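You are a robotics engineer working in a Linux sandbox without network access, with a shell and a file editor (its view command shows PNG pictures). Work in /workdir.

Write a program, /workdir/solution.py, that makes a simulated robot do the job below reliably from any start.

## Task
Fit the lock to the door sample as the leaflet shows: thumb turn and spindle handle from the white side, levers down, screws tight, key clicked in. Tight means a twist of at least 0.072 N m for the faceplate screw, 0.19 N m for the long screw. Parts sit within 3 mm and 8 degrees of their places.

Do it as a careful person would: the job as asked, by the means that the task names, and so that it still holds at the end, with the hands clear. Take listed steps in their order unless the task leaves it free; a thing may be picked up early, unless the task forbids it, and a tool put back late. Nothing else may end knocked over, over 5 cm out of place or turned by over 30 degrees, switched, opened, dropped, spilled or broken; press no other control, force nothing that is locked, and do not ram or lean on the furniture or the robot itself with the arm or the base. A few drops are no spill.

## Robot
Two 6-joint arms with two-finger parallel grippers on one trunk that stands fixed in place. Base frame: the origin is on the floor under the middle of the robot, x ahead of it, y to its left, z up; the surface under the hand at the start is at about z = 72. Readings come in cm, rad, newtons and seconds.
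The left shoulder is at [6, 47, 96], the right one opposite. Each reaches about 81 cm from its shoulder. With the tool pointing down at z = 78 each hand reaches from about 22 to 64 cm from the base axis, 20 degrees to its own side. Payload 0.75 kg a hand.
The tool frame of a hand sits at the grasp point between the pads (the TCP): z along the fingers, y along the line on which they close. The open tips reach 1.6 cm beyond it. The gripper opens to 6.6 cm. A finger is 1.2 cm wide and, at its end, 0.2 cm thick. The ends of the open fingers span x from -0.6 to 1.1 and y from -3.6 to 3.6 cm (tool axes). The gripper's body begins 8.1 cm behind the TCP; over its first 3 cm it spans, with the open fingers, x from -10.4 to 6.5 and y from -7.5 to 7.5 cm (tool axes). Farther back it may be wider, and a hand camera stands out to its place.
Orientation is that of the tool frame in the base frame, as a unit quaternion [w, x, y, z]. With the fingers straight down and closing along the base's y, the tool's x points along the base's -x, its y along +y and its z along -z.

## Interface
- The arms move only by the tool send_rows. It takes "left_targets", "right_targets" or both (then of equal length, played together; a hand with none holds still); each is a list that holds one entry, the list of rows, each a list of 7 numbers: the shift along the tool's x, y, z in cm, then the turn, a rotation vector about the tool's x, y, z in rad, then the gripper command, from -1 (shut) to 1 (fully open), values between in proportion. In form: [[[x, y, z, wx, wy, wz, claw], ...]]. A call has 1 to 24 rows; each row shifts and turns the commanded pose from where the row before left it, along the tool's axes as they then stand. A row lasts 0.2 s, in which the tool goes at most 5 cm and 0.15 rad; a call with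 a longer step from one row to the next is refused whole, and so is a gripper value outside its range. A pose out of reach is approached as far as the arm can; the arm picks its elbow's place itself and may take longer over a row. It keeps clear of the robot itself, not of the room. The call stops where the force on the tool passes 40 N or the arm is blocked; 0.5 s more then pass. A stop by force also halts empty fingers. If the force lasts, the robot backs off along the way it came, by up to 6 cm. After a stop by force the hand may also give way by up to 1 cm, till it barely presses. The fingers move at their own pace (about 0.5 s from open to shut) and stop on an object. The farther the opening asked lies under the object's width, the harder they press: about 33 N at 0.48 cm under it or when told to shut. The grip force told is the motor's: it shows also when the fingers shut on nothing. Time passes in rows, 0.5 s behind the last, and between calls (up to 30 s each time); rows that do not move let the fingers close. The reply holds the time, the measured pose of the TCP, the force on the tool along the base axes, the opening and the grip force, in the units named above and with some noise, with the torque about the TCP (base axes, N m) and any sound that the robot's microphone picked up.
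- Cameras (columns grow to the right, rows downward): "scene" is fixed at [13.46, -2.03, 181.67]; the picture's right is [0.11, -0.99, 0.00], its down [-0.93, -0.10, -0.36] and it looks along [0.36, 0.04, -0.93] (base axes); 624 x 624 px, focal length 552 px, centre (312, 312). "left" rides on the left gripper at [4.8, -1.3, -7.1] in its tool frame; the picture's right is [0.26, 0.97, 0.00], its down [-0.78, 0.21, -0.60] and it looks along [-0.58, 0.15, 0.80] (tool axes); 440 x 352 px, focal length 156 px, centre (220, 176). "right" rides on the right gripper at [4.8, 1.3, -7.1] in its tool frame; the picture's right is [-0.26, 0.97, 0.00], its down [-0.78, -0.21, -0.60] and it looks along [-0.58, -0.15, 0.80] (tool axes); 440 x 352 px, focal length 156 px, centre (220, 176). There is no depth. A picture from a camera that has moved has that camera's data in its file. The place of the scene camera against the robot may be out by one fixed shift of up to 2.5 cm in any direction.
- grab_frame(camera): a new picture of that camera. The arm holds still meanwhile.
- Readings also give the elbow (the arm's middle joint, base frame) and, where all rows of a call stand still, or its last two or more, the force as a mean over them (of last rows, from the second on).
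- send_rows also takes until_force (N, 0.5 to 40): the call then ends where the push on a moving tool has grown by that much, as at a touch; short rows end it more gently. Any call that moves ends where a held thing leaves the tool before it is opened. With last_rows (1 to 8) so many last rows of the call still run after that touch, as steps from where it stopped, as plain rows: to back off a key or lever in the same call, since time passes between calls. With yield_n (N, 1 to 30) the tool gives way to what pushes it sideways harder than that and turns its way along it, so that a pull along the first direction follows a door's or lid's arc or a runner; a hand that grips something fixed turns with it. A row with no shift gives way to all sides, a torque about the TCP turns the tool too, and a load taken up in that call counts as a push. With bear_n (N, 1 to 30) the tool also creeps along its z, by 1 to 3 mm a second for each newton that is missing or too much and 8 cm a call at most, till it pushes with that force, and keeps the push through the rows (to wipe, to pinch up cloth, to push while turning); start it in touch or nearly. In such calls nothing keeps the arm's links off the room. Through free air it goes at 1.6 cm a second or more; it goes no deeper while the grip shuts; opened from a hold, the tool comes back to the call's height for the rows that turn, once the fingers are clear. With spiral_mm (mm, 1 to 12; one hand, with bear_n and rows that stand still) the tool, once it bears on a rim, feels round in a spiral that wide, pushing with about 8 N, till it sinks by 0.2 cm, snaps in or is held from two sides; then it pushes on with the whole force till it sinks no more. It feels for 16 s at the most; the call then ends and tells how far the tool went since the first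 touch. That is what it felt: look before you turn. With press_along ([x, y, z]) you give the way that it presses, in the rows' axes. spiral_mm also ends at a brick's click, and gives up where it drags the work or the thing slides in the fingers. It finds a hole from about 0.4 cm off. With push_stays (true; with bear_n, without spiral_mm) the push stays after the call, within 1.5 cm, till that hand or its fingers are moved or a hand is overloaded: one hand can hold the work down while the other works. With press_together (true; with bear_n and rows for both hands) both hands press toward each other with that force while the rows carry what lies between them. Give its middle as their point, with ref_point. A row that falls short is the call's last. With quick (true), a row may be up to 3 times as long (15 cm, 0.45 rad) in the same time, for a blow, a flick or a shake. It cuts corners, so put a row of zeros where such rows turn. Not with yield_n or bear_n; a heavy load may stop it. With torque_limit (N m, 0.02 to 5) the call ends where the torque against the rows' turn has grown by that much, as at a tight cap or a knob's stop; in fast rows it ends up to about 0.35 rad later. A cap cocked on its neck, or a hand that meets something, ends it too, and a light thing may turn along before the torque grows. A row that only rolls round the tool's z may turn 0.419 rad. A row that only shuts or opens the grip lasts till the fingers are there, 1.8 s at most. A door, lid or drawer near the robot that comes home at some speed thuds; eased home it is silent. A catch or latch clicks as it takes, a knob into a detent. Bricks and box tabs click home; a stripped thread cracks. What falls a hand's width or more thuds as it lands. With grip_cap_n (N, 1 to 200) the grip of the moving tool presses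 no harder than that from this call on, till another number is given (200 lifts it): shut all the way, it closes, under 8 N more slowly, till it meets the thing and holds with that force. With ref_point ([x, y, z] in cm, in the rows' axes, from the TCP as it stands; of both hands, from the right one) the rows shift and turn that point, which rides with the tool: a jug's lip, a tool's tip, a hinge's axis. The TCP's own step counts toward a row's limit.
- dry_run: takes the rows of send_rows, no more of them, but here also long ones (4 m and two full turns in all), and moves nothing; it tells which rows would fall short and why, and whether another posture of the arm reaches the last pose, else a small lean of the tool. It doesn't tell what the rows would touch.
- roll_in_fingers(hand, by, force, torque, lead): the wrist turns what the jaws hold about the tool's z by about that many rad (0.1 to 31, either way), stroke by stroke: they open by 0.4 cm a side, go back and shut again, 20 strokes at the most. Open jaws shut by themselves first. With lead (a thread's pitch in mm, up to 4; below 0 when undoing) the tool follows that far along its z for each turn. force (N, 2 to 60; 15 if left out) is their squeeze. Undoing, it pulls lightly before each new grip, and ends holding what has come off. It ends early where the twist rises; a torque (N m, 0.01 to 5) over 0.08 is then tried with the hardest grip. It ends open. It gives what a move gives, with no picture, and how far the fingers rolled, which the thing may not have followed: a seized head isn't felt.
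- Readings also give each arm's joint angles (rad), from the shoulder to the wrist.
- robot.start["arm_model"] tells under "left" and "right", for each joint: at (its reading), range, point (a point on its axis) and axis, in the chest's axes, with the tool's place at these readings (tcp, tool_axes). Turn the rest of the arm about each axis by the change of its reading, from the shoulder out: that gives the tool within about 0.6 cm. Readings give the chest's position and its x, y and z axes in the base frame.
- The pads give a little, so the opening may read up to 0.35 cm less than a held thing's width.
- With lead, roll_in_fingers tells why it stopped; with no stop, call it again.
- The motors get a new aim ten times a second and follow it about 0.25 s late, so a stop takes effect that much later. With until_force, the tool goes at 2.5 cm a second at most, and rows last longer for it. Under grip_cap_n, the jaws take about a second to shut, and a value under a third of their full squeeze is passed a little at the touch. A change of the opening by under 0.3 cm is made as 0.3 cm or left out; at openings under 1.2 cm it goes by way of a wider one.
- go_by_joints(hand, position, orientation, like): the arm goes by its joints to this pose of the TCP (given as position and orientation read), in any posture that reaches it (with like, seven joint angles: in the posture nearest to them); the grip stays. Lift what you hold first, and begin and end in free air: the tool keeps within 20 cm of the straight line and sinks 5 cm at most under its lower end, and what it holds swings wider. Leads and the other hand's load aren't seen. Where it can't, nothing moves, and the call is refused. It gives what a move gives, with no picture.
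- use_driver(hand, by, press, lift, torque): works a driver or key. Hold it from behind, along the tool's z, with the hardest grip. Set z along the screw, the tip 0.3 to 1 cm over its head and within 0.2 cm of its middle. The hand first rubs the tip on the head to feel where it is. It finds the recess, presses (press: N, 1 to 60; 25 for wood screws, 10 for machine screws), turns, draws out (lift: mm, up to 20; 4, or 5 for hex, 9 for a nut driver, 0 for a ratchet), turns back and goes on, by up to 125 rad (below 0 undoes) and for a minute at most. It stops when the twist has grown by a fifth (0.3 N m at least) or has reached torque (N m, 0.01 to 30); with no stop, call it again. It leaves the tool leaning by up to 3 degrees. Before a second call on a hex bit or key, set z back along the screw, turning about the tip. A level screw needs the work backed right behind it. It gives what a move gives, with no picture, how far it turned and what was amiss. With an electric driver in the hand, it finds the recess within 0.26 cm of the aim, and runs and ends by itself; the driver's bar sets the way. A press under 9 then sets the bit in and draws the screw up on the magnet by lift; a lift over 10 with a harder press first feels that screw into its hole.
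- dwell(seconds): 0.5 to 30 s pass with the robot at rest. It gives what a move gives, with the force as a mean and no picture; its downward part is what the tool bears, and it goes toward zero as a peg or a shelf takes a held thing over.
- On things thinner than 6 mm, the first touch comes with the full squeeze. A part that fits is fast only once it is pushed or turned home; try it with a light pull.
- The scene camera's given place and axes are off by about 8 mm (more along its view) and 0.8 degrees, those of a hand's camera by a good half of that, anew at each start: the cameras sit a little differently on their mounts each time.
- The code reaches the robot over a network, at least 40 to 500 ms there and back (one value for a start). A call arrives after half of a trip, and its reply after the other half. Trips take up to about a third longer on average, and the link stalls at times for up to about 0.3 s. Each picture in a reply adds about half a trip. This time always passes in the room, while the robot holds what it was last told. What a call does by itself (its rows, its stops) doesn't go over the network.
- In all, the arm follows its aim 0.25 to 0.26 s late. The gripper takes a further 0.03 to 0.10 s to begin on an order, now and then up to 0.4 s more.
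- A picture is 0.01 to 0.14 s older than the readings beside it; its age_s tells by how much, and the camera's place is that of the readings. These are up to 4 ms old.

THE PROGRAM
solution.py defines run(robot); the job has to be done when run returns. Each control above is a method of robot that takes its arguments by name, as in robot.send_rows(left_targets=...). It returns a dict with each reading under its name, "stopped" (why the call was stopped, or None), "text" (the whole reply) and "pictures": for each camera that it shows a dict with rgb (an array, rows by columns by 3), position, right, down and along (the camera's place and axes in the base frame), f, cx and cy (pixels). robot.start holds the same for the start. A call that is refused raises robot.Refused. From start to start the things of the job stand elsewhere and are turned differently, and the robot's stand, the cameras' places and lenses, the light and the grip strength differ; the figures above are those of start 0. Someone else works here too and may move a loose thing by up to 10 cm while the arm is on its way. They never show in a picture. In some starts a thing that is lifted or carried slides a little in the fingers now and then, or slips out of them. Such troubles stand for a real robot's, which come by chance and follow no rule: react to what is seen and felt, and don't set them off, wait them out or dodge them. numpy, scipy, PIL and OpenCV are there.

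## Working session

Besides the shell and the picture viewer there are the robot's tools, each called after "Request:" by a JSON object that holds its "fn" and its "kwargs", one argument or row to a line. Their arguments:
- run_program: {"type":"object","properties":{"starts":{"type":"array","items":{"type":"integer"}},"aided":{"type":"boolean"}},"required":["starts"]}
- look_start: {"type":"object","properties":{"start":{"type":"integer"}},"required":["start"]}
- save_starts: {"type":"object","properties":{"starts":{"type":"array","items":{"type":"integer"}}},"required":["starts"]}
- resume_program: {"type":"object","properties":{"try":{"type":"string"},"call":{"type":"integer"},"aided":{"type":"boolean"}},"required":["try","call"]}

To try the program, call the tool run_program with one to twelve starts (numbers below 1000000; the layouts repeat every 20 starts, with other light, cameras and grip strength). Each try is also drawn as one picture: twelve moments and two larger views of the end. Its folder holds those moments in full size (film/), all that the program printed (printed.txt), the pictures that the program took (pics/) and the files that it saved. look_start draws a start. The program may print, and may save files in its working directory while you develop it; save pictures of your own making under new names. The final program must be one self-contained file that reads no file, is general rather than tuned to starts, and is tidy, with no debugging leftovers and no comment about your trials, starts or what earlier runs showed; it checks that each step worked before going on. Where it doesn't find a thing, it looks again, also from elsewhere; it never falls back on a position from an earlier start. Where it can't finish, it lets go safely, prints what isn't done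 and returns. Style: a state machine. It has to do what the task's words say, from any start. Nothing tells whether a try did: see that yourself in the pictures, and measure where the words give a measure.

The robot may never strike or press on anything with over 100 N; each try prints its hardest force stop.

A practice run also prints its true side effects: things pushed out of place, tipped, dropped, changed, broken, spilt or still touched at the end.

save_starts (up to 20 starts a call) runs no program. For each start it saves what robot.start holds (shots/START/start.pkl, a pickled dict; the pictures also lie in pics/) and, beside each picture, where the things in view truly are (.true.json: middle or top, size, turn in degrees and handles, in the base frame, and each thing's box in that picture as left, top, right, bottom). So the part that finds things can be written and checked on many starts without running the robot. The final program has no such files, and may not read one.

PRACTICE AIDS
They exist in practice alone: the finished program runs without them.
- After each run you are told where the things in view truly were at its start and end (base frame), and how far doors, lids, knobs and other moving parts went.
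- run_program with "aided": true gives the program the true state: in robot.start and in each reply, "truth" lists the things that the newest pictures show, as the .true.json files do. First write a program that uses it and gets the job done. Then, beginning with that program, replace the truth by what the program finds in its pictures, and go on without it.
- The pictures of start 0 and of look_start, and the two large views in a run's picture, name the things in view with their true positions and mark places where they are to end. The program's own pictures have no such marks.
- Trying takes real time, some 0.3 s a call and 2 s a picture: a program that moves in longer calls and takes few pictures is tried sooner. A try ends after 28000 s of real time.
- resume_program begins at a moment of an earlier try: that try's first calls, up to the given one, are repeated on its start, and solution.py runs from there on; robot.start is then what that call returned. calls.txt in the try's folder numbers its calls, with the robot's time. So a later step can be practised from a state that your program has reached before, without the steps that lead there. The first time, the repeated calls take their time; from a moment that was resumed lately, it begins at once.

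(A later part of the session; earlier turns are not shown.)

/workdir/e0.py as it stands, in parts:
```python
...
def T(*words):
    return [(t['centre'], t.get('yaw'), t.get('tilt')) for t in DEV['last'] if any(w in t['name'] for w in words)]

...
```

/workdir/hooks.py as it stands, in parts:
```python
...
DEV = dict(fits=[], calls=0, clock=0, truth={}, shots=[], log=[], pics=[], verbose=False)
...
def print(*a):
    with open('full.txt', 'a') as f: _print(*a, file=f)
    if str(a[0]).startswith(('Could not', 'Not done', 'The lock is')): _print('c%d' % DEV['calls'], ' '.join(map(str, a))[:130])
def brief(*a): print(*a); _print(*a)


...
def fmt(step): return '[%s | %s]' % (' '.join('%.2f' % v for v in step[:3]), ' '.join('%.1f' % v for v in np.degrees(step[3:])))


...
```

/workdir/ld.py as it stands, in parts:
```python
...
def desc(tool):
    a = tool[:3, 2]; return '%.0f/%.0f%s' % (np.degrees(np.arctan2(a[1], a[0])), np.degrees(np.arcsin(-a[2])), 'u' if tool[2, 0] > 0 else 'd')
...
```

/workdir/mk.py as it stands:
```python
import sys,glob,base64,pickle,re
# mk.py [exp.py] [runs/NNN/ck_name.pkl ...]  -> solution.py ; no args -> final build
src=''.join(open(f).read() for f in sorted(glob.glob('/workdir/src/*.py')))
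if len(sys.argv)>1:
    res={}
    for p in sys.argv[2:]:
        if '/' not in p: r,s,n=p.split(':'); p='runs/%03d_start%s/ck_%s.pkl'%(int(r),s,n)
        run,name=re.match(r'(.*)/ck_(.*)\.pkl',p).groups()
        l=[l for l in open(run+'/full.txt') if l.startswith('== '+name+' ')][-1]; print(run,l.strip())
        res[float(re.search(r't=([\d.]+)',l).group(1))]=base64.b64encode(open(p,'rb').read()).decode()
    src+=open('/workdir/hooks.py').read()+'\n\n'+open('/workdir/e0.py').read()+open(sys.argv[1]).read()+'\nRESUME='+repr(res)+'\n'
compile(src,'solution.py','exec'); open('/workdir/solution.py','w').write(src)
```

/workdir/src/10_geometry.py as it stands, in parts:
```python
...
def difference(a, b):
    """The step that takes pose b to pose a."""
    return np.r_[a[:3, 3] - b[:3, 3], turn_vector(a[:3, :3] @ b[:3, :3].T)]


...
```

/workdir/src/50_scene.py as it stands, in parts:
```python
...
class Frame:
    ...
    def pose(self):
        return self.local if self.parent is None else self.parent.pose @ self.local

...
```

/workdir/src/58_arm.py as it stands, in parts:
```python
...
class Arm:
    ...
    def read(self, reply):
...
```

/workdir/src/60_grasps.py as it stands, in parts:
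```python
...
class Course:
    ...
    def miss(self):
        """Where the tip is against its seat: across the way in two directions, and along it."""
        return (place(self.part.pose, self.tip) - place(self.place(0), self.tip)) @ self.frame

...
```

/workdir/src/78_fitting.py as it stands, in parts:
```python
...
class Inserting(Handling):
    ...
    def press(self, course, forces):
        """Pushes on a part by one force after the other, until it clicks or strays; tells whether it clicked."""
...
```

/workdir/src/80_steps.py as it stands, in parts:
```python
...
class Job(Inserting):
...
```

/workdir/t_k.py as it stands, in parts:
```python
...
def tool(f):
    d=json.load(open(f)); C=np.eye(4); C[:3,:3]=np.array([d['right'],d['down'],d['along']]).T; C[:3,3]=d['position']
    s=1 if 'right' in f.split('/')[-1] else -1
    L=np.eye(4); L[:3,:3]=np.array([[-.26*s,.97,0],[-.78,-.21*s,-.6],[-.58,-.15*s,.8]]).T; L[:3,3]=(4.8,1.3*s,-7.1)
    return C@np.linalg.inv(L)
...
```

Request:
{"fn": "run_program", "kwargs": {
  "starts": [304,306,311,312,313,315,317]
}}

```text
start 304: the program ran to its end; ended at 2423 s after 1252 calls; force stops 2, the hardest at 40 N; side effects: none; picture: runs/131_start304/film.png
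truly, at the start (base frame, cm): mortise lock middle [48.1, 12.3, 77.5], turned -116.0 degrees; lock cylinder middle [65.7, 34.1, 74.5], turned -122.0 degrees; spindle handle middle [50.6, 36.4, 72.9], turned 19.0 degrees; socket handle middle [49.7, -21.6, 72.9], turned 27.0 degrees; door key middle [67.1, -17.9, 74.4], turned -87.0 degrees; faceplate screw middle [44.6, -31.4, 76.8], turned -88.0 degrees; faceplate screw middle [44.7, -35.4, 76.8], turned -88.0 degrees; long screw middle [44.8, -39.4, 75.4], turned -88.0 degrees; lock holder middle [48.1, 12.3, 74.0], turned -116.0 degrees; door sample middle [57.0, -5.0, 81.2], turned -90.0 degrees; cylinder rest middle [66.7, 33.5, 73.0], turned -55.0 degrees; screw stand middle [44.7, -35.4, 74.2], turned -88.0 degrees
truly, at the end (base frame, cm): mortise lock middle [55.3, -4.4, 87.7], turned -90.0 degrees; lock cylinder middle [51.3, -2.9, 85.4], turned -91.0 degrees; spindle handle middle [58.8, -2.7, 80.5], turned -90.0 degrees; socket handle middle [54.2, -20.2, 73.0], turned 150.0 degrees; door key middle [67.1, -17.9, 74.4], turned -87.0 degrees; faceplate screw middle [45.1, -4.4, 89.7], turned -167.0 degrees; faceplate screw middle [65.3, -4.4, 89.7], turned 128.0 degrees; long screw middle [50.1, -4.4, 88.0], turned 171.0 degrees; screw stand middle [44.7, -35.4, 74.2], turned -89.0 degrees; electric cross screwdriver middle [70.8, -31.0, 87.9], turned -96.0 degrees
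truly, parts that move: way bar (green end pushed in: it drives in; red: o slides from -5 (shut) to 5 (open) mm: 5 at the start, 5 to 5 on the way, 5 at the end; electric cross screwdriver shaft turns from 0 (shut) to 360 (open) degrees: -0 at the start, -6865 to -0 on the way, -6865 at the end
c112 Could not put the lock into its mortise: stopped in row 24 (left hand): the held thing left the tool; the commanded pose is now th
c683 Could not snap the socket handle on: the socket handle does not go home
c741 Could not snap the socket handle on: the socket handle does not go home
c801 Could not snap the socket handle on: the socket handle does not go home
c927 Could not snap the socket handle on: the socket handle does not go home
c986 Could not snap the socket handle on: the socket handle does not go home
c1048 Could not snap the socket handle on: the socket handle does not go home
c1194 Could not snap the socket handle on: the socket handle does not go home
c1252 Not done: snap the socket handle on; click the key in; slide the door sample back; take the hands clear

start 306: the program ran to its end; ended at 1479 s after 795 calls; force stops 0; side effects: none; picture: runs/131_start306/film.png
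truly, at the start (base frame, cm): mortise lock middle [58.0, 28.2, 77.5], turned -99.0 degrees; lock cylinder middle [62.0, 42.2, 74.5], turned -146.0 degrees; spindle handle middle [37.9, 49.0, 72.9], turned 7.0 degrees; socket handle middle [40.4, -8.7, 72.9], turned 0.0 degrees; door key middle [54.3, -10.3, 74.4], turned -63.0 degrees; door sample middle [52.0, 10.0, 81.2], turned -90.0 degrees; screw stand middle [45.0, -23.5, 74.2], turned -76.0 degrees; key rest middle [54.4, -10.4, 73.0], turned -63.0 degrees; electric cross screwdriver middle [55.9, -29.0, 87.9], turned -126.0 degrees; way bar (green end pushed in: it drives in; red: o middle [55.5, -28.7, 82.8], slid to 0.5 (shut -0.5, open 0.5); tool block middle [56.0, -29.0, 75.5], turned -126.0 degrees; lock holder middle [58.0, 28.2, 74.0], turned -99.0 degrees
truly, at the end (base frame, cm): mortise lock middle [50.2, 10.2, 87.7], turned -92.0 degrees; lock cylinder middle [46.3, 11.7, 85.4], turned -93.0 degrees; spindle handle middle [53.7, 11.8, 80.5], turned -92.0 degrees; socket handle middle [36.0, -2.7, 73.0], turned -9.0 degrees; door key middle [54.3, -10.3, 74.4], turned -63.0 degrees; faceplate screw middle [40.1, 10.4, 89.7], turned -96.0 degrees; faceplate screw middle [60.3, 9.9, 89.7], turned -150.0 degrees; long screw middle [45.0, 10.4, 88.0], turned 29.0 degrees; electric cross screwdriver middle [55.9, -29.3, 87.9], turned -110.0 degrees; way bar (green end pushed in: it drives in; red: o middle [55.5, -29.0, 82.8], slid to 0.5 (shut -0.5, open 0.5); screw stand middle [45.1, -23.5, 74.2], turned -76.0 degrees; tool block middle [56.0, -29.0, 75.5], turned -127.0 degrees; lock holder middle [58.0, 28.3, 74.0], turned -99.0 degrees; door sample middle [50.2, 10.2, 81.2], turned -92.0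 degrees
truly, parts that move: way bar (green end pushed in: it drives in; red: o slides from -5 (shut) to 5 (open) mm: 5 at the start, 5 to 5 on the way, 5 at the end; electric cross screwdriver shaft turns from 0 (shut) to 360 (open) degrees: -0 at the start, -12325.5 to -0 on the way, -12325.4 at the end
c611 Could not snap the socket handle on: stopped in row 7 (right hand): the held thing left the tool; the commanded pose is now the me
c653 Could not snap the socket handle on: something is in the left arm's way
c694 Could not snap the socket handle on: something is in the left arm's way
c707 Could not snap the socket handle on: something is in the left arm's way
c720 Could not snap the socket handle on: something is in the left arm's way
c733 Could not snap the socket handle on: something is in the left arm's way
c746 Could not snap the socket handle on: something is in the left arm's way
c795 Not done: snap the socket handle on; click the key in; slide the door sample back; take the hands clear

start 311: the program ran to its end; ended at 1358 s after 722 calls; force stops 0; side effects: none; picture: runs/131_start311/film.png
truly, at the start (base frame, cm): mortise lock middle [42.3, 16.6, 77.5], turned -102.0 degrees; lock cylinder middle [54.2, 43.0, 74.5], turned -178.0 degrees; spindle handle middle [41.7, 34.7, 72.9], turned 2.0 degrees; socket handle middle [47.4, -21.6, 72.9], turned 7.0 degrees; door key middle [67.6, -18.3, 74.4], turned -93.0 degrees; lock holder middle [42.3, 16.6, 74.0], turned -102.0 degrees; door sample middle [52.0, 0.0, 81.2], turned -90.0 degrees; screw stand middle [46.3, -38.6, 74.2], turned -95.0 degrees; electric cross screwdriver middle [67.1, -33.2, 87.9], turned -109.0 degrees
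truly, at the end (base frame, cm): mortise lock middle [50.5, -1.5, 87.7], turned -90.0 degrees; lock cylinder middle [46.5, 0.2, 85.4], turned -92.0 degrees; spindle handle middle [54.1, 0.4, 80.5], turned -89.0 degrees; socket handle middle [53.8, -7.2, 80.6], turned -95.0 degrees; door key middle [47.0, -4.8, 85.5], turned -155.0 degrees; faceplate screw middle [40.3, -1.3, 89.7], turned -76.0 degrees; faceplate screw middle [60.5, -1.6, 89.7], turned 128.0 degrees; long screw middle [45.3, -1.4, 88.0], turned 170.0 degrees; screw stand middle [46.3, -38.6, 74.2], turned -95.0 degrees; electric cross screwdriver middle [67.4, -33.2, 87.9], turned -109.0 degrees; cylinder rest middle [54.2, 42.0, 73.0], turned -111.0 degrees; way bar (green end pushed in: it drives in; red: o middle [67.0, -33.1, 82.8], slid to 0.5 (shut -0.5, open 0.5)
truly, parts that move: way bar (green end pushed in: it drives in; red: o slides from -5 (shut) to 5 (open) mm: 5 at the start, 5 to 5 on the way, 5 at the end; electric cross screwdriver shaft turns from 0 (shut) to 360 (open) degrees: -0 at the start, -6855.3 to -0 on the way, -6855.3 at the end
c722 The lock is fitted.

start 312: the program ran to its end; ended at 1360 s after 741 calls; force stops 0; side effects: none; picture: runs/131_start312/film.png
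truly, at the start (base frame, cm): mortise lock middle [39.9, 17.8, 77.5], turned -106.0 degrees; lock cylinder middle [56.3, 26.3, 74.5], turned -143.0 degrees; spindle handle middle [37.3, 38.8, 72.9], turned -8.0 degrees; socket handle middle [41.2, -18.1, 72.9], turned -10.0 degrees; door key middle [54.8, -20.4, 74.4], turned -53.0 degrees; faceplate screw middle [48.7, -28.5, 76.8], turned -111.0 degrees; faceplate screw middle [47.3, -32.2, 76.8], turned -111.0 degrees; long screw middle [45.9, -36.0, 75.4], turned -111.0 degrees; lock holder middle [39.9, 17.8, 74.0], turned -106.0 degrees; door sample middle [52.0, 0.0, 81.2], turned -90.0 degrees; screw stand middle [47.3, -32.2, 74.2], turned -111.0 degrees; key rest middle [54.9, -20.5, 73.0], turned -53.0 degrees; cylinder rest middle [56.9, 25.5, 73.0], turned -76.0 degrees; electric cross screwdriver middle [66.4, -36.1, 87.9], turned -69.0 degrees
truly, at the end (base frame, cm): mortise lock middle [50.0, -0.3, 87.7], turned -90.0 degrees; lock cylinder middle [46.0, 1.3, 85.4], turned -92.0 degrees; spindle handle middle [53.5, 1.6, 80.5], turned -92.0 degrees; socket handle middle [53.5, -6.0, 80.6], turned -105.0 degrees; door key middle [46.5, -3.6, 85.5], turned -168.0 degrees; faceplate screw middle [39.8, -0.4, 89.7], turned -174.0 degrees; faceplate screw middle [60.0, -0.2, 89.7], turned -134.0 degrees; long screw middle [44.8, -0.4, 88.0], turned 155.0 degrees; screw stand middle [47.3, -32.2, 74.2], turned -111.0 degrees; electric cross screwdriver middle [66.1, -36.2, 87.9], turned -52.0 degrees; lock holder middle [39.9, 17.8, 74.0], turned -106.0 degrees; cylinder rest middle [56.9, 25.5, 73.0], turned -76.0 degrees
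truly, parts that move: way bar (green end pushed in: it drives in; red: o slides from -5 (shut) to 5 (open) mm: 5 at the start, 5 to 5 on the way, 5 at the end; electric cross screwdriver shaft turns from 0 (shut) to 360 (open) degrees: -0 at the start, -6961.1 to -0 on the way, -6961 at the end
c741 The lock is fitted.

start 313: the program ran to its end; ended at 1644 s after 948 calls; force stops 0; side effects: none; picture: runs/131_start313/film.png
truly, at the start (base frame, cm): mortise lock middle [55.0, 16.9, 77.5], turned -77.0 degrees; lock cylinder middle [58.9, 38.3, 74.5], turned 167.0 degrees; spindle handle middle [39.2, 31.4, 72.9], turned -8.0 degrees; socket handle middle [52.8, -22.2, 72.9], turned -16.0 degrees; door key middle [70.2, -19.8, 74.4], turned -86.0 degrees; faceplate screw middle [48.0, -34.1, 76.8], turned -104.0 degrees; faceplate screw middle [47.0, -38.0, 76.8], turned -104.0 degrees; long screw middle [46.1, -41.9, 75.4], turned -104.0 degrees; door sample middle [57.0, -5.0, 81.2], turned -90.0 degrees; screw stand middle [47.0, -38.0, 74.2], turned -104.0 degrees; electric cross screwdriver middle [64.8, -35.8, 87.9], turned -71.0 degrees; way bar (green end pushed in: it drives in; red: o middle [64.4, -36.0, 82.8], slid to 0.5 (shut -0.5, open 0.5); lock holder middle [55.0, 16.9, 74.0], turned -77.0 degrees
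truly, at the end (base frame, cm): mortise lock middle [54.9, -4.9, 87.7], turned -90.0 degrees; lock cylinder middle [51.0, -3.3, 85.4], turned -92.0 degrees; spindle handle middle [58.5, -3.0, 80.5], turned -81.0 degrees; socket handle middle [58.4, -10.7, 80.5], turned -178.0 degrees; door key middle [51.5, -8.1, 85.5], turned -162.0 degrees; faceplate screw middle [44.9, -5.0, 89.7], turned -154.0 degrees; faceplate screw middle [65.1, -4.9, 89.7], turned 127.0 degrees; long screw middle [49.7, -5.0, 88.0], turned 170.0 degrees; screw stand middle [47.0, -38.0, 74.2], turned -105.0 degrees; electric cross screwdriver middle [65.0, -35.8, 87.9], turned -54.0 degrees; cylinder rest middle [58.6, 37.2, 73.0], turned -126.0 degrees; tool block middle [65.2, -35.7, 75.5], turned -72.0 degrees
truly, parts that move: way bar (green end pushed in: it drives in; red: o slides from -5 (shut) to 5 (open) mm: 5 at the start, 5 to 5 on the way, 5 at the end; electric cross screwdriver shaft turns from 0 (shut) to 360 (open) degrees: -0 at the start, -6855.8 to -0 on the way, -6855.8 at the end
c654 Could not snap the socket handle on: the socket handle does not go home
c717 Could not snap the socket handle on: the socket handle has not stayed home
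c774 Could not snap the socket handle on: the socket handle has not stayed home
c948 The lock is fitted.

start 315: the program ran to its end; ended at 1245 s after 704 calls; force stops 0; side effects: none; picture: runs/131_start315/film.png
truly, at the start (base frame, cm): mortise lock middle [57.5, 22.2, 77.5], turned -64.0 degrees; lock cylinder middle [51.3, 47.1, 74.5], turned 170.0 degrees; spindle handle middle [37.3, 38.0, 72.9], turned -14.0 degrees; socket handle middle [46.4, -10.5, 72.9], turned -10.0 degrees; door key middle [63.3, -15.0, 74.4], turned -129.0 degrees; faceplate screw middle [48.4, -31.7, 76.8], turned -118.0 degrees; door sample middle [52.0, 5.0, 81.2], turned -90.0 degrees; electric cross screwdriver middle [59.8, -27.3, 87.9], turned -119.0 degrees; way bar (green end pushed in: it drives in; red: o middle [59.4, -27.0, 82.8], slid to 0.5 (shut -0.5, open 0.5); screw stand middle [46.5, -35.2, 74.2], turned -118.0 degrees; tool block middle [59.9, -27.3, 75.5], turned -119.0 degrees; key rest middle [63.2, -15.1, 73.0], turned -129.0 degrees; lock holder middle [57.5, 22.2, 74.0], turned -64.0 degrees
truly, at the end (base frame, cm): mortise lock middle [49.8, 4.9, 87.7], turned -91.0 degrees; lock cylinder middle [45.9, 6.6, 85.4], turned -93.0 degrees; spindle handle middle [53.4, 6.8, 80.5], turned -86.0 degrees; socket handle middle [53.1, -0.9, 80.5], turned -178.0 degrees; door key middle [46.3, 1.8, 85.5], turned -12.0 degrees; faceplate screw middle [39.8, 5.1, 89.7], turned 150.0 degrees; long screw middle [44.6, 5.0, 88.0], turned -91.0 degrees; electric cross screwdriver middle [59.6, -27.1, 87.9], turned -111.0 degrees; screw stand middle [46.5, -35.3, 74.2], turned -118.0 degrees; way bar (green end pushed in: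 it drives in; red: o middle [59.2, -27.0, 82.8], slid to 0.5 (shut -0.5, open 0.5); cylinder rest middle [51.1, 46.0, 73.0], turned -123.0 degrees; tool block middle [59.8, -27.3, 75.5], turned -119.0 degrees
truly, parts that move: way bar (green end pushed in: it drives in; red: o slides from -5 (shut) to 5 (open) mm: 5 at the start, 5 to 5 on the way, 5 at the end; electric cross screwdriver shaft turns from 0 (shut) to 360 (open) degrees: -0 at the start, -6869.3 to -0 on the way, -6869.2 at the end
c704 The lock is fitted.

start 317: the program ran to its end; ended at 1383 s after 751 calls; force stops 0; side effects: none; picture: runs/131_start317/film.png
truly, at the start (base frame, cm): mortise lock middle [44.8, 21.7, 77.5], turned -91.0 degrees; lock cylinder middle [57.5, 41.0, 74.5], turned 175.0 degrees; spindle handle middle [44.7, 38.0, 72.9], turned -1.0 degrees; socket handle middle [49.8, -15.3, 72.9], turned 10.0 degrees; door key middle [66.3, -15.8, 74.4], turned -84.0 degrees; lock holder middle [44.8, 21.7, 74.0], turned -91.0 degrees; door sample middle [57.0, 0.0, 81.2], turned -90.0 degrees; cylinder rest middle [57.5, 39.9, 73.0], turned -118.0 degrees; screw stand middle [48.8, -32.5, 74.2], turned -70.0 degrees
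truly, at the end (base frame, cm): mortise lock middle [54.8, -0.3, 87.7], turned -90.0 degrees; lock cylinder middle [50.8, 1.3, 85.4], turned -92.0 degrees; spindle handle middle [58.4, 1.6, 80.5], turned -88.0 degrees; socket handle middle [58.1, -6.1, 80.5], turned -174.0 degrees; faceplate screw middle [44.7, -0.2, 89.7], turned 140.0 degrees; faceplate screw middle [64.9, -0.4, 89.7], turned -71.0 degrees; long screw middle [49.6, -0.3, 88.0], turned -113.0 degrees; screw stand middle [48.9, -32.4, 74.2], turned -69.0 degrees; lock holder middle [44.8, 21.7, 74.0], turned -91.0 degrees; electric cross screwdriver middle [70.3, -33.0, 87.9], turned -61.0 degrees; cylinder rest middle [57.5, 39.9, 73.0], turned -118.0 degrees
truly, parts that move: way bar (green end pushed in: it drives in; red: o slides from -5 (shut) to 5 (open) mm: 5 at the start, 5 to 5 on the way, 5 at the end; electric cross screwdriver shaft turns from 0 (shut) to 360 (open) degrees: -0 at the start, -6868.5 to -0 on the way, -6868.5 at the end
c751 The lock is fitted.
```

```bash
cd /workdir; sed -n '/^== SOCKET/,$p' runs/131_start304/full.txt | grep -E 'squeeze|together|press|seat|TROUBLE|slide|stop' | cut -c1-230 | head -70
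```

```text
 slide 0.64@1(-1,0) 0.24@0(1,0)
 squeeze socket handle -89/32u 91/38u
 press 0.23@2(1,1) 0.23@4(1,1) 0.22@6(1,0) 0.18@8(0,0) 0.17@10(1,-0)
 together c680 12 miss [-0.07  0.42  0.03] snap False | l [0.20 -0.20 0.40 | 1.1 -0.4 -1.4] F[-14.  26.  -4.] | r [-0.18 0.17 -0.43 | -0.2 0.2 -0.5] F[  9. -13.  -7.]
 squeezed [-0.07  0.42  0.03]
 seat [-0.04  0.27 -0.22] []
 TROUBLE c683 the socket handle does not go home < fit_level fit_socket
 slide 0.69@1(-1,1) 0.38@0(1,1)
 squeeze socket handle -90/33u 93/42u
 press 0.39@2(1,2) 0.39@4(0,2) 0.40@6(1,1) 0.39@8(1,0) 0.37@10(1,0)
 together c738 12 miss [ 0.    0.43 -0.23] snap False | l [0.38 -0.11 0.39 | 1.2 -0.6 -1.1] F[-14.  25.  -3.] | r [-0.16 0.12 -0.39 | -0.2 0.4 -0.7] F[  8. -14.  -5.]
 squeezed [ 0.    0.43 -0.23]
 seat [-0.03  0.15 -0.56] []
 TROUBLE c741 the socket handle does not go home < fit_level fit_socket
 slide 0.62@1(-0,-0) 0.39@0(2,1)
 squeeze socket handle -91/33u 94/45u
 press 0.41@2(1,1) 0.44@4(1,1) 0.43@6(1,0) 0.40@8(1,0) 0.37@10(1,0)
 together c793 12 miss [-0.    0.04 -0.34] snap False | l [0.15 -0.02 0.17 | 0.9 -0.3 -0.5] F[-10.  20.  -4.] | r [-0.08 0.03 -0.02 | -0.2 0.3 -0.0] F[ -8. -19.  -2.]
 together c794 14 miss [-0.    0.07 -0.36] snap False | l [0.10 -0.03 -0.01 | 0.0 -0.1 -0.0] F[-14.  24.  -3.] | r [-0.01 -0.02 -0.02 | -0.1 0.1 -0.1] F[ -9. -21.  -1.]
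 together c795 16 miss [ 0.01  0.09 -0.37] snap False | l [0.05 -0.05 -0.01 | -0.1 -0.0 -0.2] F[-16.  27.  -2.] | r [0.01 -0.01 -0.01 | -0.1 0.0 -0.0] F[-11. -23.  -1.]
  [796] stopped in row 5 (right hand): the arm was blocked; the commanded pose is now the measured one
 together c796 18 miss [ 0.06 -0.03 -0.36] snap False | l [-0.07 -0.02 -0.20 | -0.2 0.3 -0.2] F[-14.  25.  -1.] | r [0.04 0.01 0.13 | -0.1 0.0 -0.2] F[-11. -22.  -1.]
 squeezed [ 0.06 -0.02 -0.37]
 seat [ 0.1  -0.01 -0.56] []
 TROUBLE c801 the socket handle does not go home < fit_level fit_socket
 TROUBLE c899 the left arm finds no place to look from < vantage watch oversee fit_level fit_socket
 slide 0.58@0(-2,8) 0.49@2(-1,8) 0.46@2(-1,8) 0.44@3(-1,8)
 squeeze socket handle -91/27u 88/44u
 press 0.45@2(-1,8)
 squeezed [-0.12  0.77 -0.45]
 seat [-0.06  0.62 -0.52] []
 TROUBLE c927 the socket handle does not go home < fit_level fit_socket
 slide 0.72@0(-0,-0) 0.20@0(1,0)
 squeeze socket handle -92/32u 85/42u
 press 0.18@2(1,1) 0.19@4(1,1) 0.18@6(1,1) 0.13@8(1,-0) 0.12@9(0,0)
  [981] stopped in row 5 (right hand): the arm was blocked; the commanded pose is now the measured one
 together c981 12 miss [ 0.03  0.47 -0.01] snap False | l [0.08 -0.06 0.36 | 0.4 -0.5 -0.2] F[-5. 20. -4.] | r [-0.11 0.09 -0.44 | -0.1 0.1 -1.7] F[ 13. -11.  -5.]
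 squeezed [ 0.04  0.48 -0.1 ]
 seat [ 0.16  0.29 -0.32] []
 TROUBLE c986 the socket handle does not go home < fit_level fit_socket
 slide 0.55@0(-0,0) 0.30@0(2,1)
 squeeze socket handle -93/32u 83/45u
 press 0.33@2(0,1) 0.32@4(1,1) 0.32@6(1,1) 0.27@8(1,-0) 0.24@9(1,0)
 together c1041 12 miss [ 0.08  0.07 -0.25] snap False | l [0.05 0.01 0.09 | 0.8 -0.2 -0.2] F[-6. 19. -4.] | r [-0.02 -0.01 -0.07 | -0.0 0.2 -0.2] F[ -7. -19.  -0.]
 together c1042 14 miss [ 0.09  0.09 -0.25] snap False | l [0.05 -0.09 -0.01 | 0.0 0.1 -0.5] F[-20.  29.  -2.] | r [-0.00 -0.00 -0.01 | -0.0 0.1 -0.1] F[ -5. -20.  -1.]
  [1043] stopped in row 5 (left hand): the force on the tool passed its limit at 40 N (the readings are from after the stop); the commanded pose is now the measured one
 together c1043 16 miss [ 0.08  0.11 -0.29] snap False | l [-0.05 -0.29 -0.13 | 0.2 0.2 -0.5] F[-22.  30.  -2.] | r [-0.01 -0.05 -0.01 | -0.1 -0.1 -0.0] F[ -2. -19.  -1.]
 squeezed [ 0.05  0.17 -0.32]
 seat [ 0.08  0.1  -0.32] []
 TROUBLE c1048 the socket handle does not go home < fit_level fit_socket
 slide 0.71@0(-0,-0) 0.28@0(1,1)
 squeeze socket handle -92/33u 87/42u
 press 0.28@2(1,0) 0.25@4(1,-0) 0.22@6(0,-0) 0.21@8(0,0) 0.14@9(0,-0)
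 together c1186 12 miss [ 0.04 -0.02 -0.11] snap False | l [0.06 -0.13 -0.02 | -0.0 0.2 -0.5] F[-13.  24.   1.] | r [-0.01 0.03 -0.02 | 0.1 0.0 -0.0] F[ -4. -17.   1.]
 together c1187 14 miss [ 0.09  0.03 -0.  ] snap False | l [-0.02 -0.34 -0.13 | 0.3 0.3 -0.5] F[-17.  27.   1.] | r [0.05 0.10 -0.05 | 0.0 -0.2 -0.2] F[ -1. -17.   2.]
 together c1188 16 miss [0.12 0.06 0.08] snap False | l [-0.01 -0.10 -0.06 | 0.3 0.3 -0.6] F[-21.  31.   2.] | r [0.02 0.08 -0.03 | -0.1 -0.2 -0.1] F[ -1. -18.   2.]
  [1189] stopped in row 3 (left hand): the force on the tool passed its limit at 40 N (the readings are from after the stop); the commanded pose is now the measured one
 together c1189 18 miss [0.1  0.07 0.05] snap False | l [-0.01 -0.01 -0.02 | 0.1 0.0 -0.2] F[-23.  32.   3.] | r [-0.02 -0.03 -0.01 | 0.0 -0.0 -0.0] F[ -1. -18.   3.]
 squeezed [0.1  0.07 0.05]
 seat [ 0.06  0.08 -0.28] []
 TROUBLE c1194 the socket handle does not go home < fit_level fit_socket
Not done: snap the socket handle on; click the key in; slide the door sample back; take the hands clear
```

```bash
cd /workdir && for s in 311 312 313 315 317; do echo "#### $s"; sed -n '/^== SOCKET/,$p' runs/131_start$s/full.txt | grep -E 'squeeze|together|seat|TROUBLE|stop|snap|pop|final' | grep -v "^Could" | cut -c1-200; done
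```

```text
#### 311
 squeeze socket handle -91/32u 89/37u
 together c602 12 miss [ 0.01 -0.01 -0.17] snap False | l [0.02 -0.06 -0.03 | 0.0 0.1 0.0] F[-7. 21.  2.] | r [-0.02 0.04 0.02 | 0.0 0.0 0.0] F[  1. -16.  -5.]
 together c603 14 miss [ 0.01  0.   -0.16] snap False | l [0.01 -0.02 -0.02 | 0.1 -0.1 -0.0] F[-10.  23.   2.] | r [0.00 0.01 -0.01 | -0.0 -0.0 -0.0] F[ -1. -17.  -5.]
  [604] heard: snap
 together c604 16 miss [-0.    0.07 -0.08] snap True | l [-0.01 -0.13 -0.01 | 0.1 0.0 -0.1] F[-12.  25.   3.] | r [-0.01 0.07 -0.06 | -0.1 -0.1 -0.0] F[ -3. -18.  -6.]
 squeezed [-0.    0.07 -0.08]
 seat [ 0.03  0.1  -0.16] []
  [609] heard: pop
  [610] heard: snap
 final [ 0.01  0.01 -0.1 ]
  [684] heard: snap
 seat [-0.01  0.02 -0.2 ] []
 final [ 0.01 -0.   -0.22]
#### 312
 squeeze socket handle -91/32u 89/38u
 together c611 12 miss [ 0.12  0.01 -0.12] snap False | l [0.00 0.00 0.00 | 0.0 0.0 0.0] F[ 1. 16.  1.] | r [0.00 -0.00 -0.00 | 0.0 0.0 -0.0] F[ -3. -17.   1.]
 together c612 14 miss [ 0.12  0.03 -0.12] snap False | l [0.01 -0.01 0.00 | -0.0 -0.0 0.0] F[-2. 18.  2.] | r [-0.00 -0.00 -0.01 | -0.0 0.1 -0.0] F[ -5. -19.   2.]
 together c613 16 miss [ 0.14  0.05 -0.07] snap False | l [-0.02 -0.10 -0.04 | -0.0 0.2 0.1] F[-9. 22.  3.] | r [0.01 0.05 -0.03 | 0.0 0.1 -0.0] F[ -7. -21.   2.]
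 together c614 18 miss [ 0.14  0.06 -0.06] snap False | l [0.01 0.00 0.00 | 0.0 -0.1 -0.1] F[-12.  24.   4.] | r [0.00 0.01 -0.00 | -0.0 -0.0 -0.0] F[ -8. -21.   2.]
 together c615 20 miss [0.17 0.11 0.12] snap False | l [-0.00 -0.17 -0.07 | 0.0 0.2 -0.2] F[-13.  25.   3.] | r [0.04 0.17 -0.06 | -0.1 -0.0 0.1] F[ -9. -23.   3.]
  [616] heard: snap
 together c616 22 miss [0.17 0.29 0.39] snap True | l [-0.02 -0.29 -0.03 | 0.2 0.2 -0.4] F[-17.  29.   6.] | r [0.00 0.26 -0.18 | -0.1 0.1 -0.0] F[-10. -24.   3.]
 squeezed [0.17 0.29 0.39]
 seat [ 0.13  0.19 -0.09] []
  [623] heard: pop
  [624] heard: snap
 final [ 0.02 -0.01 -0.03]
  [701] heard: snap
 seat [-0.    0.06 -0.03] []
 final [ 0.   -0.01 -0.06]
#### 313
 squeeze socket handle -90/32u 90/43u
  [651] heard: snap
 together c651 12 miss [-0.06  0.06 -0.09] snap True | l [-0.01 -0.03 0.00 | -0.0 0.1 0.0] F[-7. 22.  3.] | r [-0.05 0.05 -0.03 | -0.1 0.1 0.0] F[ -2. -16.  -3.]
 squeezed [-0.06  0.06 -0.09]
  [653] heard: pop
 seat [-0.04  0.06 -0.05] []
 TROUBLE c654 the socket handle does not go home < fit_level fit_socket
 squeeze socket handle -90/32u 91/42u
  [706] heard: snap
 together c706 12 miss [-0.    0.12 -0.08] snap True | l [-0.00 -0.02 0.04 | -0.0 0.1 -0.0] F[-7. 23.  4.] | r [-0.05 0.08 -0.02 | -0.1 -0.1 0.1] F[  2. -14.  -4.]
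 squeezed [-0.    0.12 -0.08]
 seat [-0.02  0.12 -0.05] []
  [711] heard: pop
 TROUBLE c717 the socket handle has not stayed home < fit_level fit_socket
 squeeze socket handle -91/33u 89/33u
  [763] heard: snap
 squeezed [-0.02  0.12 -0.03]
 seat [0.01 0.07 0.  ] []
  [768] heard: pop
 TROUBLE c774 the socket handle has not stayed home < fit_level fit_socket
 squeeze socket handle -90/34u 89/32u
  [820] heard: snap
 squeezed [-0.14  0.06 -0.01]
 seat [-0.02  0.08 -0.08] []
 final [-0.02  0.02 -0.16]
  [898] heard: snap
 seat [-0.05  0.1  -0.09] []
 final [-0.01  0.01 -0.03]
#### 315
 squeeze socket handle -91/32u 89/32u
  [611] heard: snap
 squeezed [ 0.03  0.12 -0.2 ]
 seat [ 0.03  0.15 -0.16] []
 final [-0.02  0.02 -0.16]
  [657] heard: snap
 seat [-0.08 -0.19 -0.04] []
 final [-0.01  0.02 -0.09]
#### 317
 squeeze socket handle -90/33u 90/38u
 together c629 12 miss [-0.   -0.01 -0.09] snap False | l [-0.00 0.00 -0.00 | 0.0 -0.0 -0.0] F[-4. 17.  1.] | r [0.01 0.01 0.01 | 0.0 -0.1 0.0] F[ -3. -17.   1.]
 together c630 14 miss [ 0.01 -0.02 -0.08] snap False | l [0.00 -0.04 0.01 | 0.1 -0.0 -0.1] F[-6. 19.  2.] | r [0.01 0.01 0.00 | 0.1 -0.1 0.0] F[ -4. -18.   1.]
  [631] heard: snap
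 together c631 16 miss [-0.    0.04  0.08] snap True | l [0.04 -0.12 -0.08 | 0.2 0.0 -0.2] F[-9. 22.  3.] | r [-0.02 0.15 -0.07 | 0.0 0.1 -0.1] F[ -7. -20.   2.]
 squeezed [-0.    0.04  0.08]
 seat [ 0.04  0.13 -0.05] []
 final [ 0.01  0.01 -0.13]
  [706] heard: snap
 seat [0.03 0.06 0.01] []
 final [-0.01 -0.01 -0.02]
```

```bash
cd /workdir; grep -n -E "^(PLATE_FACE|NECK|SPINDLE|BEND|TUBE|HOLE_HEIGHT|DOOR_TOP|BENCH)|^[A-Z_, ]*(PLATE_FACE|NECK|BENCH_EDGE)[A-Z_, ]* =" src/*.py | cut -c1-200; cat > t_sn.py <<'E'
import glob,re
for d in sorted(glob.glob('runs/*/full.txt')):
    r=int(d[5:8])
    if r<92: continue
    t=open(d).read()
    if '== FIND_DOOR' not in t or '== SOCKET' not in t: continue
    L=[l.split() for l in open(d.replace('full','calls'))]; T={int(l[0]):float(l[1]) for l in L}
    door=re.findall(r'noted door sample \[ *([-\d.]+) +([-\d.]+)',t[:t.index('== SOCKET')])[-1]
    out=[]
    for a,b in (('== SOCKET','== KEY'),('== KEY','== DOOR_BACK')):
        s=t[t.index(a):] if a in t else ''; s=s[:s.index(b)] if b in s else s; o=[]; last=0
        for c,w in re.findall(r'\[(\d+)\][^\n]*heard: ([a-z, ]+)',s):
            c=int(c); n=0
            while 1.55<T[c-n]-T[c-n-1]<2.3 and n<7: n+=1
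            o.append('%s%s'%(w,'(+%d)'%(c-last) if c-last<12 else n)); last=c
        out.append(' '.join(o))
    print(d[5:8],d.split('start')[1][:3],*door,'|',' || '.join(out)[:110])
E
python3 t_sn.py
```

```text
src/10_geometry.py:25:BENCH, BENCH_EDGE = 72.0, 31.0      # the z of its top, and the x at which it begins
src/30_models.py:7:DOOR_TOP, PLATE_FACE, HOLE_HEIGHT, PROUD = 18.5, 2.92, 13.5, 0.9
src/30_models.py:9:NECK, BEND, LEVER, TUBE, SPINDLE = 4.65, 1.38, 10.85, 0.95, 7.6
src/80_steps.py:10:SPINDLE_SEAT = pose((SPINDLE_X, PLATE_FACE, HOLE_HEIGHT))
092 125 44.3 3. | snap2 || snap0
092 131 48.7 -3.9 | snap5 || snap0
092 133 42.9 -5. | snap3 || snap0
092 134 43.1 6.8 | snap2 || snap0
092 135 41.7 5.1 | snap4 || snap0
092 137 46.1 -1.3 | snap4 || 
093 121 37.6 -4.6 | snap0 || snap0
093 123 52. 0. | snap1 || snap0
093 127 44.3 -6.5 | snap1 pop(+5) snap5 || snap0
093 128 46.3 -4.8 | snap4 pop(+3) snap4 || snap0
093 129 40.8 0.2 | snap3 pop(+3) snap1 || snap0
093 130 49.1 4.7 | snap4 || snap0
093 138 43.2 -3.6 | snap5 || snap0
094 142 52.6 5.5 | snap2 || snap0
094 144 52.8 -4.3 | snap2 || snap0
094 146 42.5 10.7 | snap0 pop(+5) snap(+1) || snap0
094 151 48.6 -4. | snap2 || snap0
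094 152 45.8 -1.2 | snap1 pop(+5) snap1 || snap0
094 157 45.7 -1.7 | snap2 || snap0
099 140 38.2 0.4 | snap0 || snap0
099 207 44.1 -6.6 | snap4 pop(+5) snap(+1) || snap1
099 208 47.5 -3.6 | snap0 || snap0
099 214 43.1 6.9 | snap0 pop(+5) snap(+1) || snap0
099 228 47.5 -3.8 | snap0 || snap0
099 236 52.1 6.6 | snap1 pop(+4) snap(+1) || snap0
099 261 37.2 -4.6 | snap5 || snap0
109 155 52.3 5.4 | snap0 pop(+2) snap0 || snap0
109 159 43.4 3.9 | snap1 || snap0
131 304 52.4 -4.1 |  || 
131 306 42.6 10.7 |  || 
131 311 48.5 -3.9 | snap3 pop(+5) snap(+1) || snap0
131 312 46.1 -1.2 | snap1 pop(+7) snap(+1) || snap0
131 313 42.8 -5. | snap1 pop(+2) snap1 pop(+5) snap0 pop(+5) snap0 || snap0
131 315 41.7 4.8 | snap0 || snap0
131 317 45.9 -1.6 | snap3 || snap0
```

```bash
cd /workdir && cat > e9.py <<'E'
_call8 = Arm.call
def _c8(self, method, **k):
    before = [a.tool.pose for a in self.scene.arms]
    r = _call8(self, method, **k)
    if k.get('press_together') or DEV.get('trace'):
        c = DEV['course']; who = [f.name for f in traceback.extract_stack() if f.name in ('bear', 'relax', 'rest', 'grip', 'back_off', 'ease_off', 'withdraw')]
        print(' ~c%d %s %s n%d %s miss %s' % (DEV['calls'], self.name[0], '.'.join(who), len(k.get(self.name + '_targets', [[]])[0]), k.get('bear_n', ''), c.miss()),
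              *['| %s %s F%s lag%.1f w%.1f' % (a.name[0], fmt(difference(a.tool.pose, b)), a.force.round(0).astype(int), np.linalg.norm(a.command[:3, 3] - a.measured[:3, 3]), a.opening) for a, b in zip(self.scene.arms, before)])
    return r
Arm.call = _c8
_sq8 = Job.squeeze
def _s8(self, course):
    print(' squeeze', course.part.name, *[desc(a.tool.pose) for a in self.scene.arms], *[a.tool.pose[:3, 3] for a in self.scene.arms]); DEV['trace'] = True
    return DEV.get('sq', _sq8)(self, course)
Job.squeeze = _s8
_fl8 = Job.fit_level
def _f8(self, *a):
    try: return _fl8(self, *a)
    except Trouble as t:
        if DEV.get('once'): brief('TROUBLE', t); raise SystemExit
        raise
    finally: DEV['trace'] = False
Job.fit_level = _f8
def develop(job): pass
E
cat e9.py > x.py; cat >> x.py <<'E'
def develop(job):
    DEV['stop'] = 'KEY'; DEV['once'] = True
    def sq(self, course):
        global SIDE_PUSH
        SIDE_PUSH = 25
        self.press(course, [2, 4, 6, 8, *range(9, 21)])
        SIDE_PUSH = 9.5
    DEV['sq'] = sq
E
python3 mk.py x.py 131:304:SOCKET 131:313:SOCKET;  sed -n '/^== SOCKET/,$p' runs/131_start306/full.txt | cut -c1-200 | head -40
```

```text
runs/131_start304 == SOCKET  call 600  t=1179.8  cpu 97
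runs/131_start313 == SOCKET  call 567  t=1011.4  cpu 114
== SOCKET  call 596  t=1068.3  cpu 93
 took r socket handle w1.81 24/90d q[ 0.9  0.8  1.4 -0.1  0.9  0.9]
  [610] stopped in row 7 (right hand): the held thing left the tool; the commanded pose is now the measured one
 TROUBLE c611 stopped in row 7 (right hand): the held thing left the tool; the commanded pose is now the measured one < send follow line pick fetch fit_level fit_socket
Could not snap the socket handle on: stopped in row 7 (right hand): the held thing left the tool; the commanded pose is now the measured one
 noted socket handle [36.7 -5.3 73. ] 172
  fit262 c652 r socket handle 0.56/64 [1.00 6.52 0.21 | -14.6 -2.0 0.5] chi 7.1 SHIFT(0.06)
 TROUBLE c653 something is in the left arm's way < route travel clasp take pick fetch fit_level fit_socket
Could not snap the socket handle on: something is in the left arm's way
  fit265 c665 r socket handle 0.36/89 [3.20 2.82 -0.41 | 0.9 0.2 3.5] chi 4.3 SHIFT(0.18) UNSEEN
  fit266 c667 r socket handle 0.40/87 [3.38 2.89 -0.43 | 1.1 0.4 3.8] chi 4.4 SHIFT(0.22) UNSEEN
  fit274 c686 r door sample 0.00/0 [0.00 0.00 0.00 | 0.0 0.0 0.0] chi 0.0 UNSEEN
 noted socket handle [31.6  1.1 73. ] 171
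 TROUBLE c694 something is in the left arm's way < route travel clasp take pick fetch fit_level fit_socket
Could not snap the socket handle on: something is in the left arm's way
 TROUBLE c707 something is in the left arm's way < route travel clasp take pick fetch fit_level fit_socket
Could not snap the socket handle on: something is in the left arm's way
 TROUBLE c720 something is in the left arm's way < route travel clasp take pick fetch fit_level fit_socket
Could not snap the socket handle on: something is in the left arm's way
 TROUBLE c733 something is in the left arm's way < route travel clasp take pick fetch fit_level fit_socket
Could not snap the socket handle on: something is in the left arm's way
 TROUBLE c746 something is in the left arm's way < route travel clasp take pick fetch fit_level fit_socket
Could not snap the socket handle on: something is in the left arm's way
 took l door sample w3.86 -1/70d q[ 0.9  0.5  1.5 -0.3  1.   1. ]
 hauling [7.8,0.2,0.0]~3/F25 [7.5,0.3,-0.0]~4/F22 [7.1,0.2,-0.0]~5/F22 [6.3,0.1,-0.0]~6/F22 [5.2,-0.1,-0.0]~5/F22 [4.5,-0.1,-0.0]~5/F23 [3.7,-0.2,-0.0]~5/F24 [2.9,-0.2,-0.0]~5/F25 [2.3,-0.1,-0.1]~5/F2
 haul left -0.21
 noted door sample [51.  11.1 72. ] -1
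 shifted [7.82 0.17] -> [50.78 10.93]
Not done: snap the socket handle on; click the key in; slide the door sample back; take the hands clear
== END  call 795  t=1478.9  cpu 114
cpu 114 rss 416
```

Request:
{"fn": "resume_program", "kwargs": {
  "try": "131_start304",
  "call": 600
}}

```text
start 304: the program ran to its end; ended at 1368 s after 109 calls; force stops 0; side effects: wj inner is still touched; wj outer is still touched; picture: runs/132_start304/film.png
truly, at the start (base frame, cm): mortise lock middle [48.1, 12.3, 77.5], turned -116.0 degrees; lock cylinder middle [65.7, 34.1, 74.5], turned -122.0 degrees; spindle handle middle [50.6, 36.4, 72.9], turned 19.0 degrees; socket handle middle [49.7, -21.6, 72.9], turned 27.0 degrees; door key middle [67.1, -17.9, 74.4], turned -87.0 degrees; faceplate screw middle [44.6, -31.4, 76.8], turned -88.0 degrees; faceplate screw middle [44.7, -35.4, 76.8], turned -88.0 degrees; long screw middle [44.8, -39.4, 75.4], turned -88.0 degrees; lock holder middle [48.1, 12.3, 74.0], turned -116.0 degrees; door sample middle [57.0, -5.0, 81.2], turned -90.0 degrees; cylinder rest middle [66.7, 33.5, 73.0], turned -55.0 degrees; screw stand middle [44.7, -35.4, 74.2], turned -88.0 degrees
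truly, at the end (base frame, cm): mortise lock middle [52.5, -3.9, 87.7], turned -89.0 degrees; lock cylinder middle [48.5, -2.4, 85.4], turned -91.0 degrees; spindle handle middle [55.8, -2.0, 80.5], turned -90.0 degrees; socket handle middle [56.0, -9.9, 80.8], turned -125.0 degrees; faceplate screw middle [42.3, -4.0, 89.7], turned -167.0 degrees; faceplate screw middle [62.5, -3.7, 89.7], turned 128.0 degrees; long screw middle [47.3, -4.0, 88.0], turned 172.0 degrees; door sample middle [52.4, -3.9, 81.2], turned -89.0 degrees; lock holder middle [48.0, 12.2, 74.0], turned -116.0 degrees; way bar (green end pushed in: it drives in; red: o middle [70.4, -30.9, 82.8], slid to 0.5 (shut -0.5, open 0.5); electric cross screwdriver middle [70.8, -31.0, 87.9], turned -96.0 degrees; tool block middle [71.0, -31.0, 75.5], turned -86.0 degrees; screw stand middle [44.7, -35.4, 74.2], turned -89.0 degrees; cylinder rest middle [66.7, 33.5, 73.0], turned -55.0 degrees; leaflet middle [84.5, 24.5, 85.3], turned -86.0 degrees
truly, parts that move: way bar (green end pushed in: it drives in; red: o slides from -5 (shut) to 5 (open) mm: 5 at the start, 5 to 5 on the way, 5 at the end; electric cross screwdriver shaft turns from 0 (shut) to 360 (open) degrees: -6865 at the start, -6865 to -6865 on the way, -6865 at the end
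TROUBLE stopped in row 1 (right hand): the arm was blocked; the commanded pose is now the measured one
```

Request:
{"fn": "resume_program", "kwargs": {
  "try": "131_start313",
  "call": 567
}}

```text
start 313: the program ran to its end; ended at 1154 s after 91 calls; force stops 0; side effects: none; picture: runs/133_start313/film.png
truly, at the start (base frame, cm): mortise lock middle [55.0, 16.9, 77.5], turned -77.0 degrees; lock cylinder middle [58.9, 38.3, 74.5], turned 167.0 degrees; spindle handle middle [39.2, 31.4, 72.9], turned -8.0 degrees; socket handle middle [52.8, -22.2, 72.9], turned -16.0 degrees; door key middle [70.2, -19.8, 74.4], turned -86.0 degrees; faceplate screw middle [48.0, -34.1, 76.8], turned -104.0 degrees; faceplate screw middle [47.0, -38.0, 76.8], turned -104.0 degrees; long screw middle [46.1, -41.9, 75.4], turned -104.0 degrees; door sample middle [57.0, -5.0, 81.2], turned -90.0 degrees; screw stand middle [47.0, -38.0, 74.2], turned -104.0 degrees; electric cross screwdriver middle [64.8, -35.8, 87.9], turned -71.0 degrees; way bar (green end pushed in: it drives in; red: o middle [64.4, -36.0, 82.8], slid to 0.5 (shut -0.5, open 0.5); lock holder middle [55.0, 16.9, 74.0], turned -77.0 degrees
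truly, at the end (base frame, cm): mortise lock middle [42.9, -5.1, 87.7], turned -90.0 degrees; lock cylinder middle [39.1, -3.7, 85.4], turned -92.0 degrees; spindle handle middle [46.5, -3.2, 80.5], turned -90.0 degrees; socket handle middle [46.4, -10.9, 80.5], turned -71.0 degrees; door key middle [70.2, -19.8, 74.4], turned -86.0 degrees; long screw middle [37.7, -5.1, 88.0], turned 170.0 degrees; door sample middle [43.0, -5.1, 81.2], turned -90.0 degrees; lock holder middle [55.0, 17.0, 74.0], turned -76.0 degrees; screw stand middle [47.0, -38.0, 74.2], turned -105.0 degrees; electric cross screwdriver middle [65.0, -35.8, 87.9], turned -54.0 degrees; way bar (green end pushed in: it drives in; red: o middle [64.7, -36.1, 82.8], slid to 0.5 (shut -0.5, open 0.5); key rest middle [70.2, -20.0, 73.0], turned -86.0 degrees; electric cross screwdriver shaft middle [65.2, -35.7, 77.5], turned to -6855.8 degrees (shut 0.0, open 360.0); tool block middle [65.2, -35.7, 75.5], turned -72.0 degrees; cylinder rest middle [58.6, 37.2, 73.0], turned -126.0 degrees; leaflet middle [85.8, 27.4, 85.3], turned -95.0 degrees
truly, parts that move: way bar (green end pushed in: it drives in; red: o slides from -5 (shut) to 5 (open) mm: 5 at the start, 5 to 5 on the way, 5 at the end; electric cross screwdriver shaft turns from 0 (shut) to 360 (open) degrees: -6855.8 at the start, -6855.8 to -6855.8 on the way, -6855.8 at the end
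```

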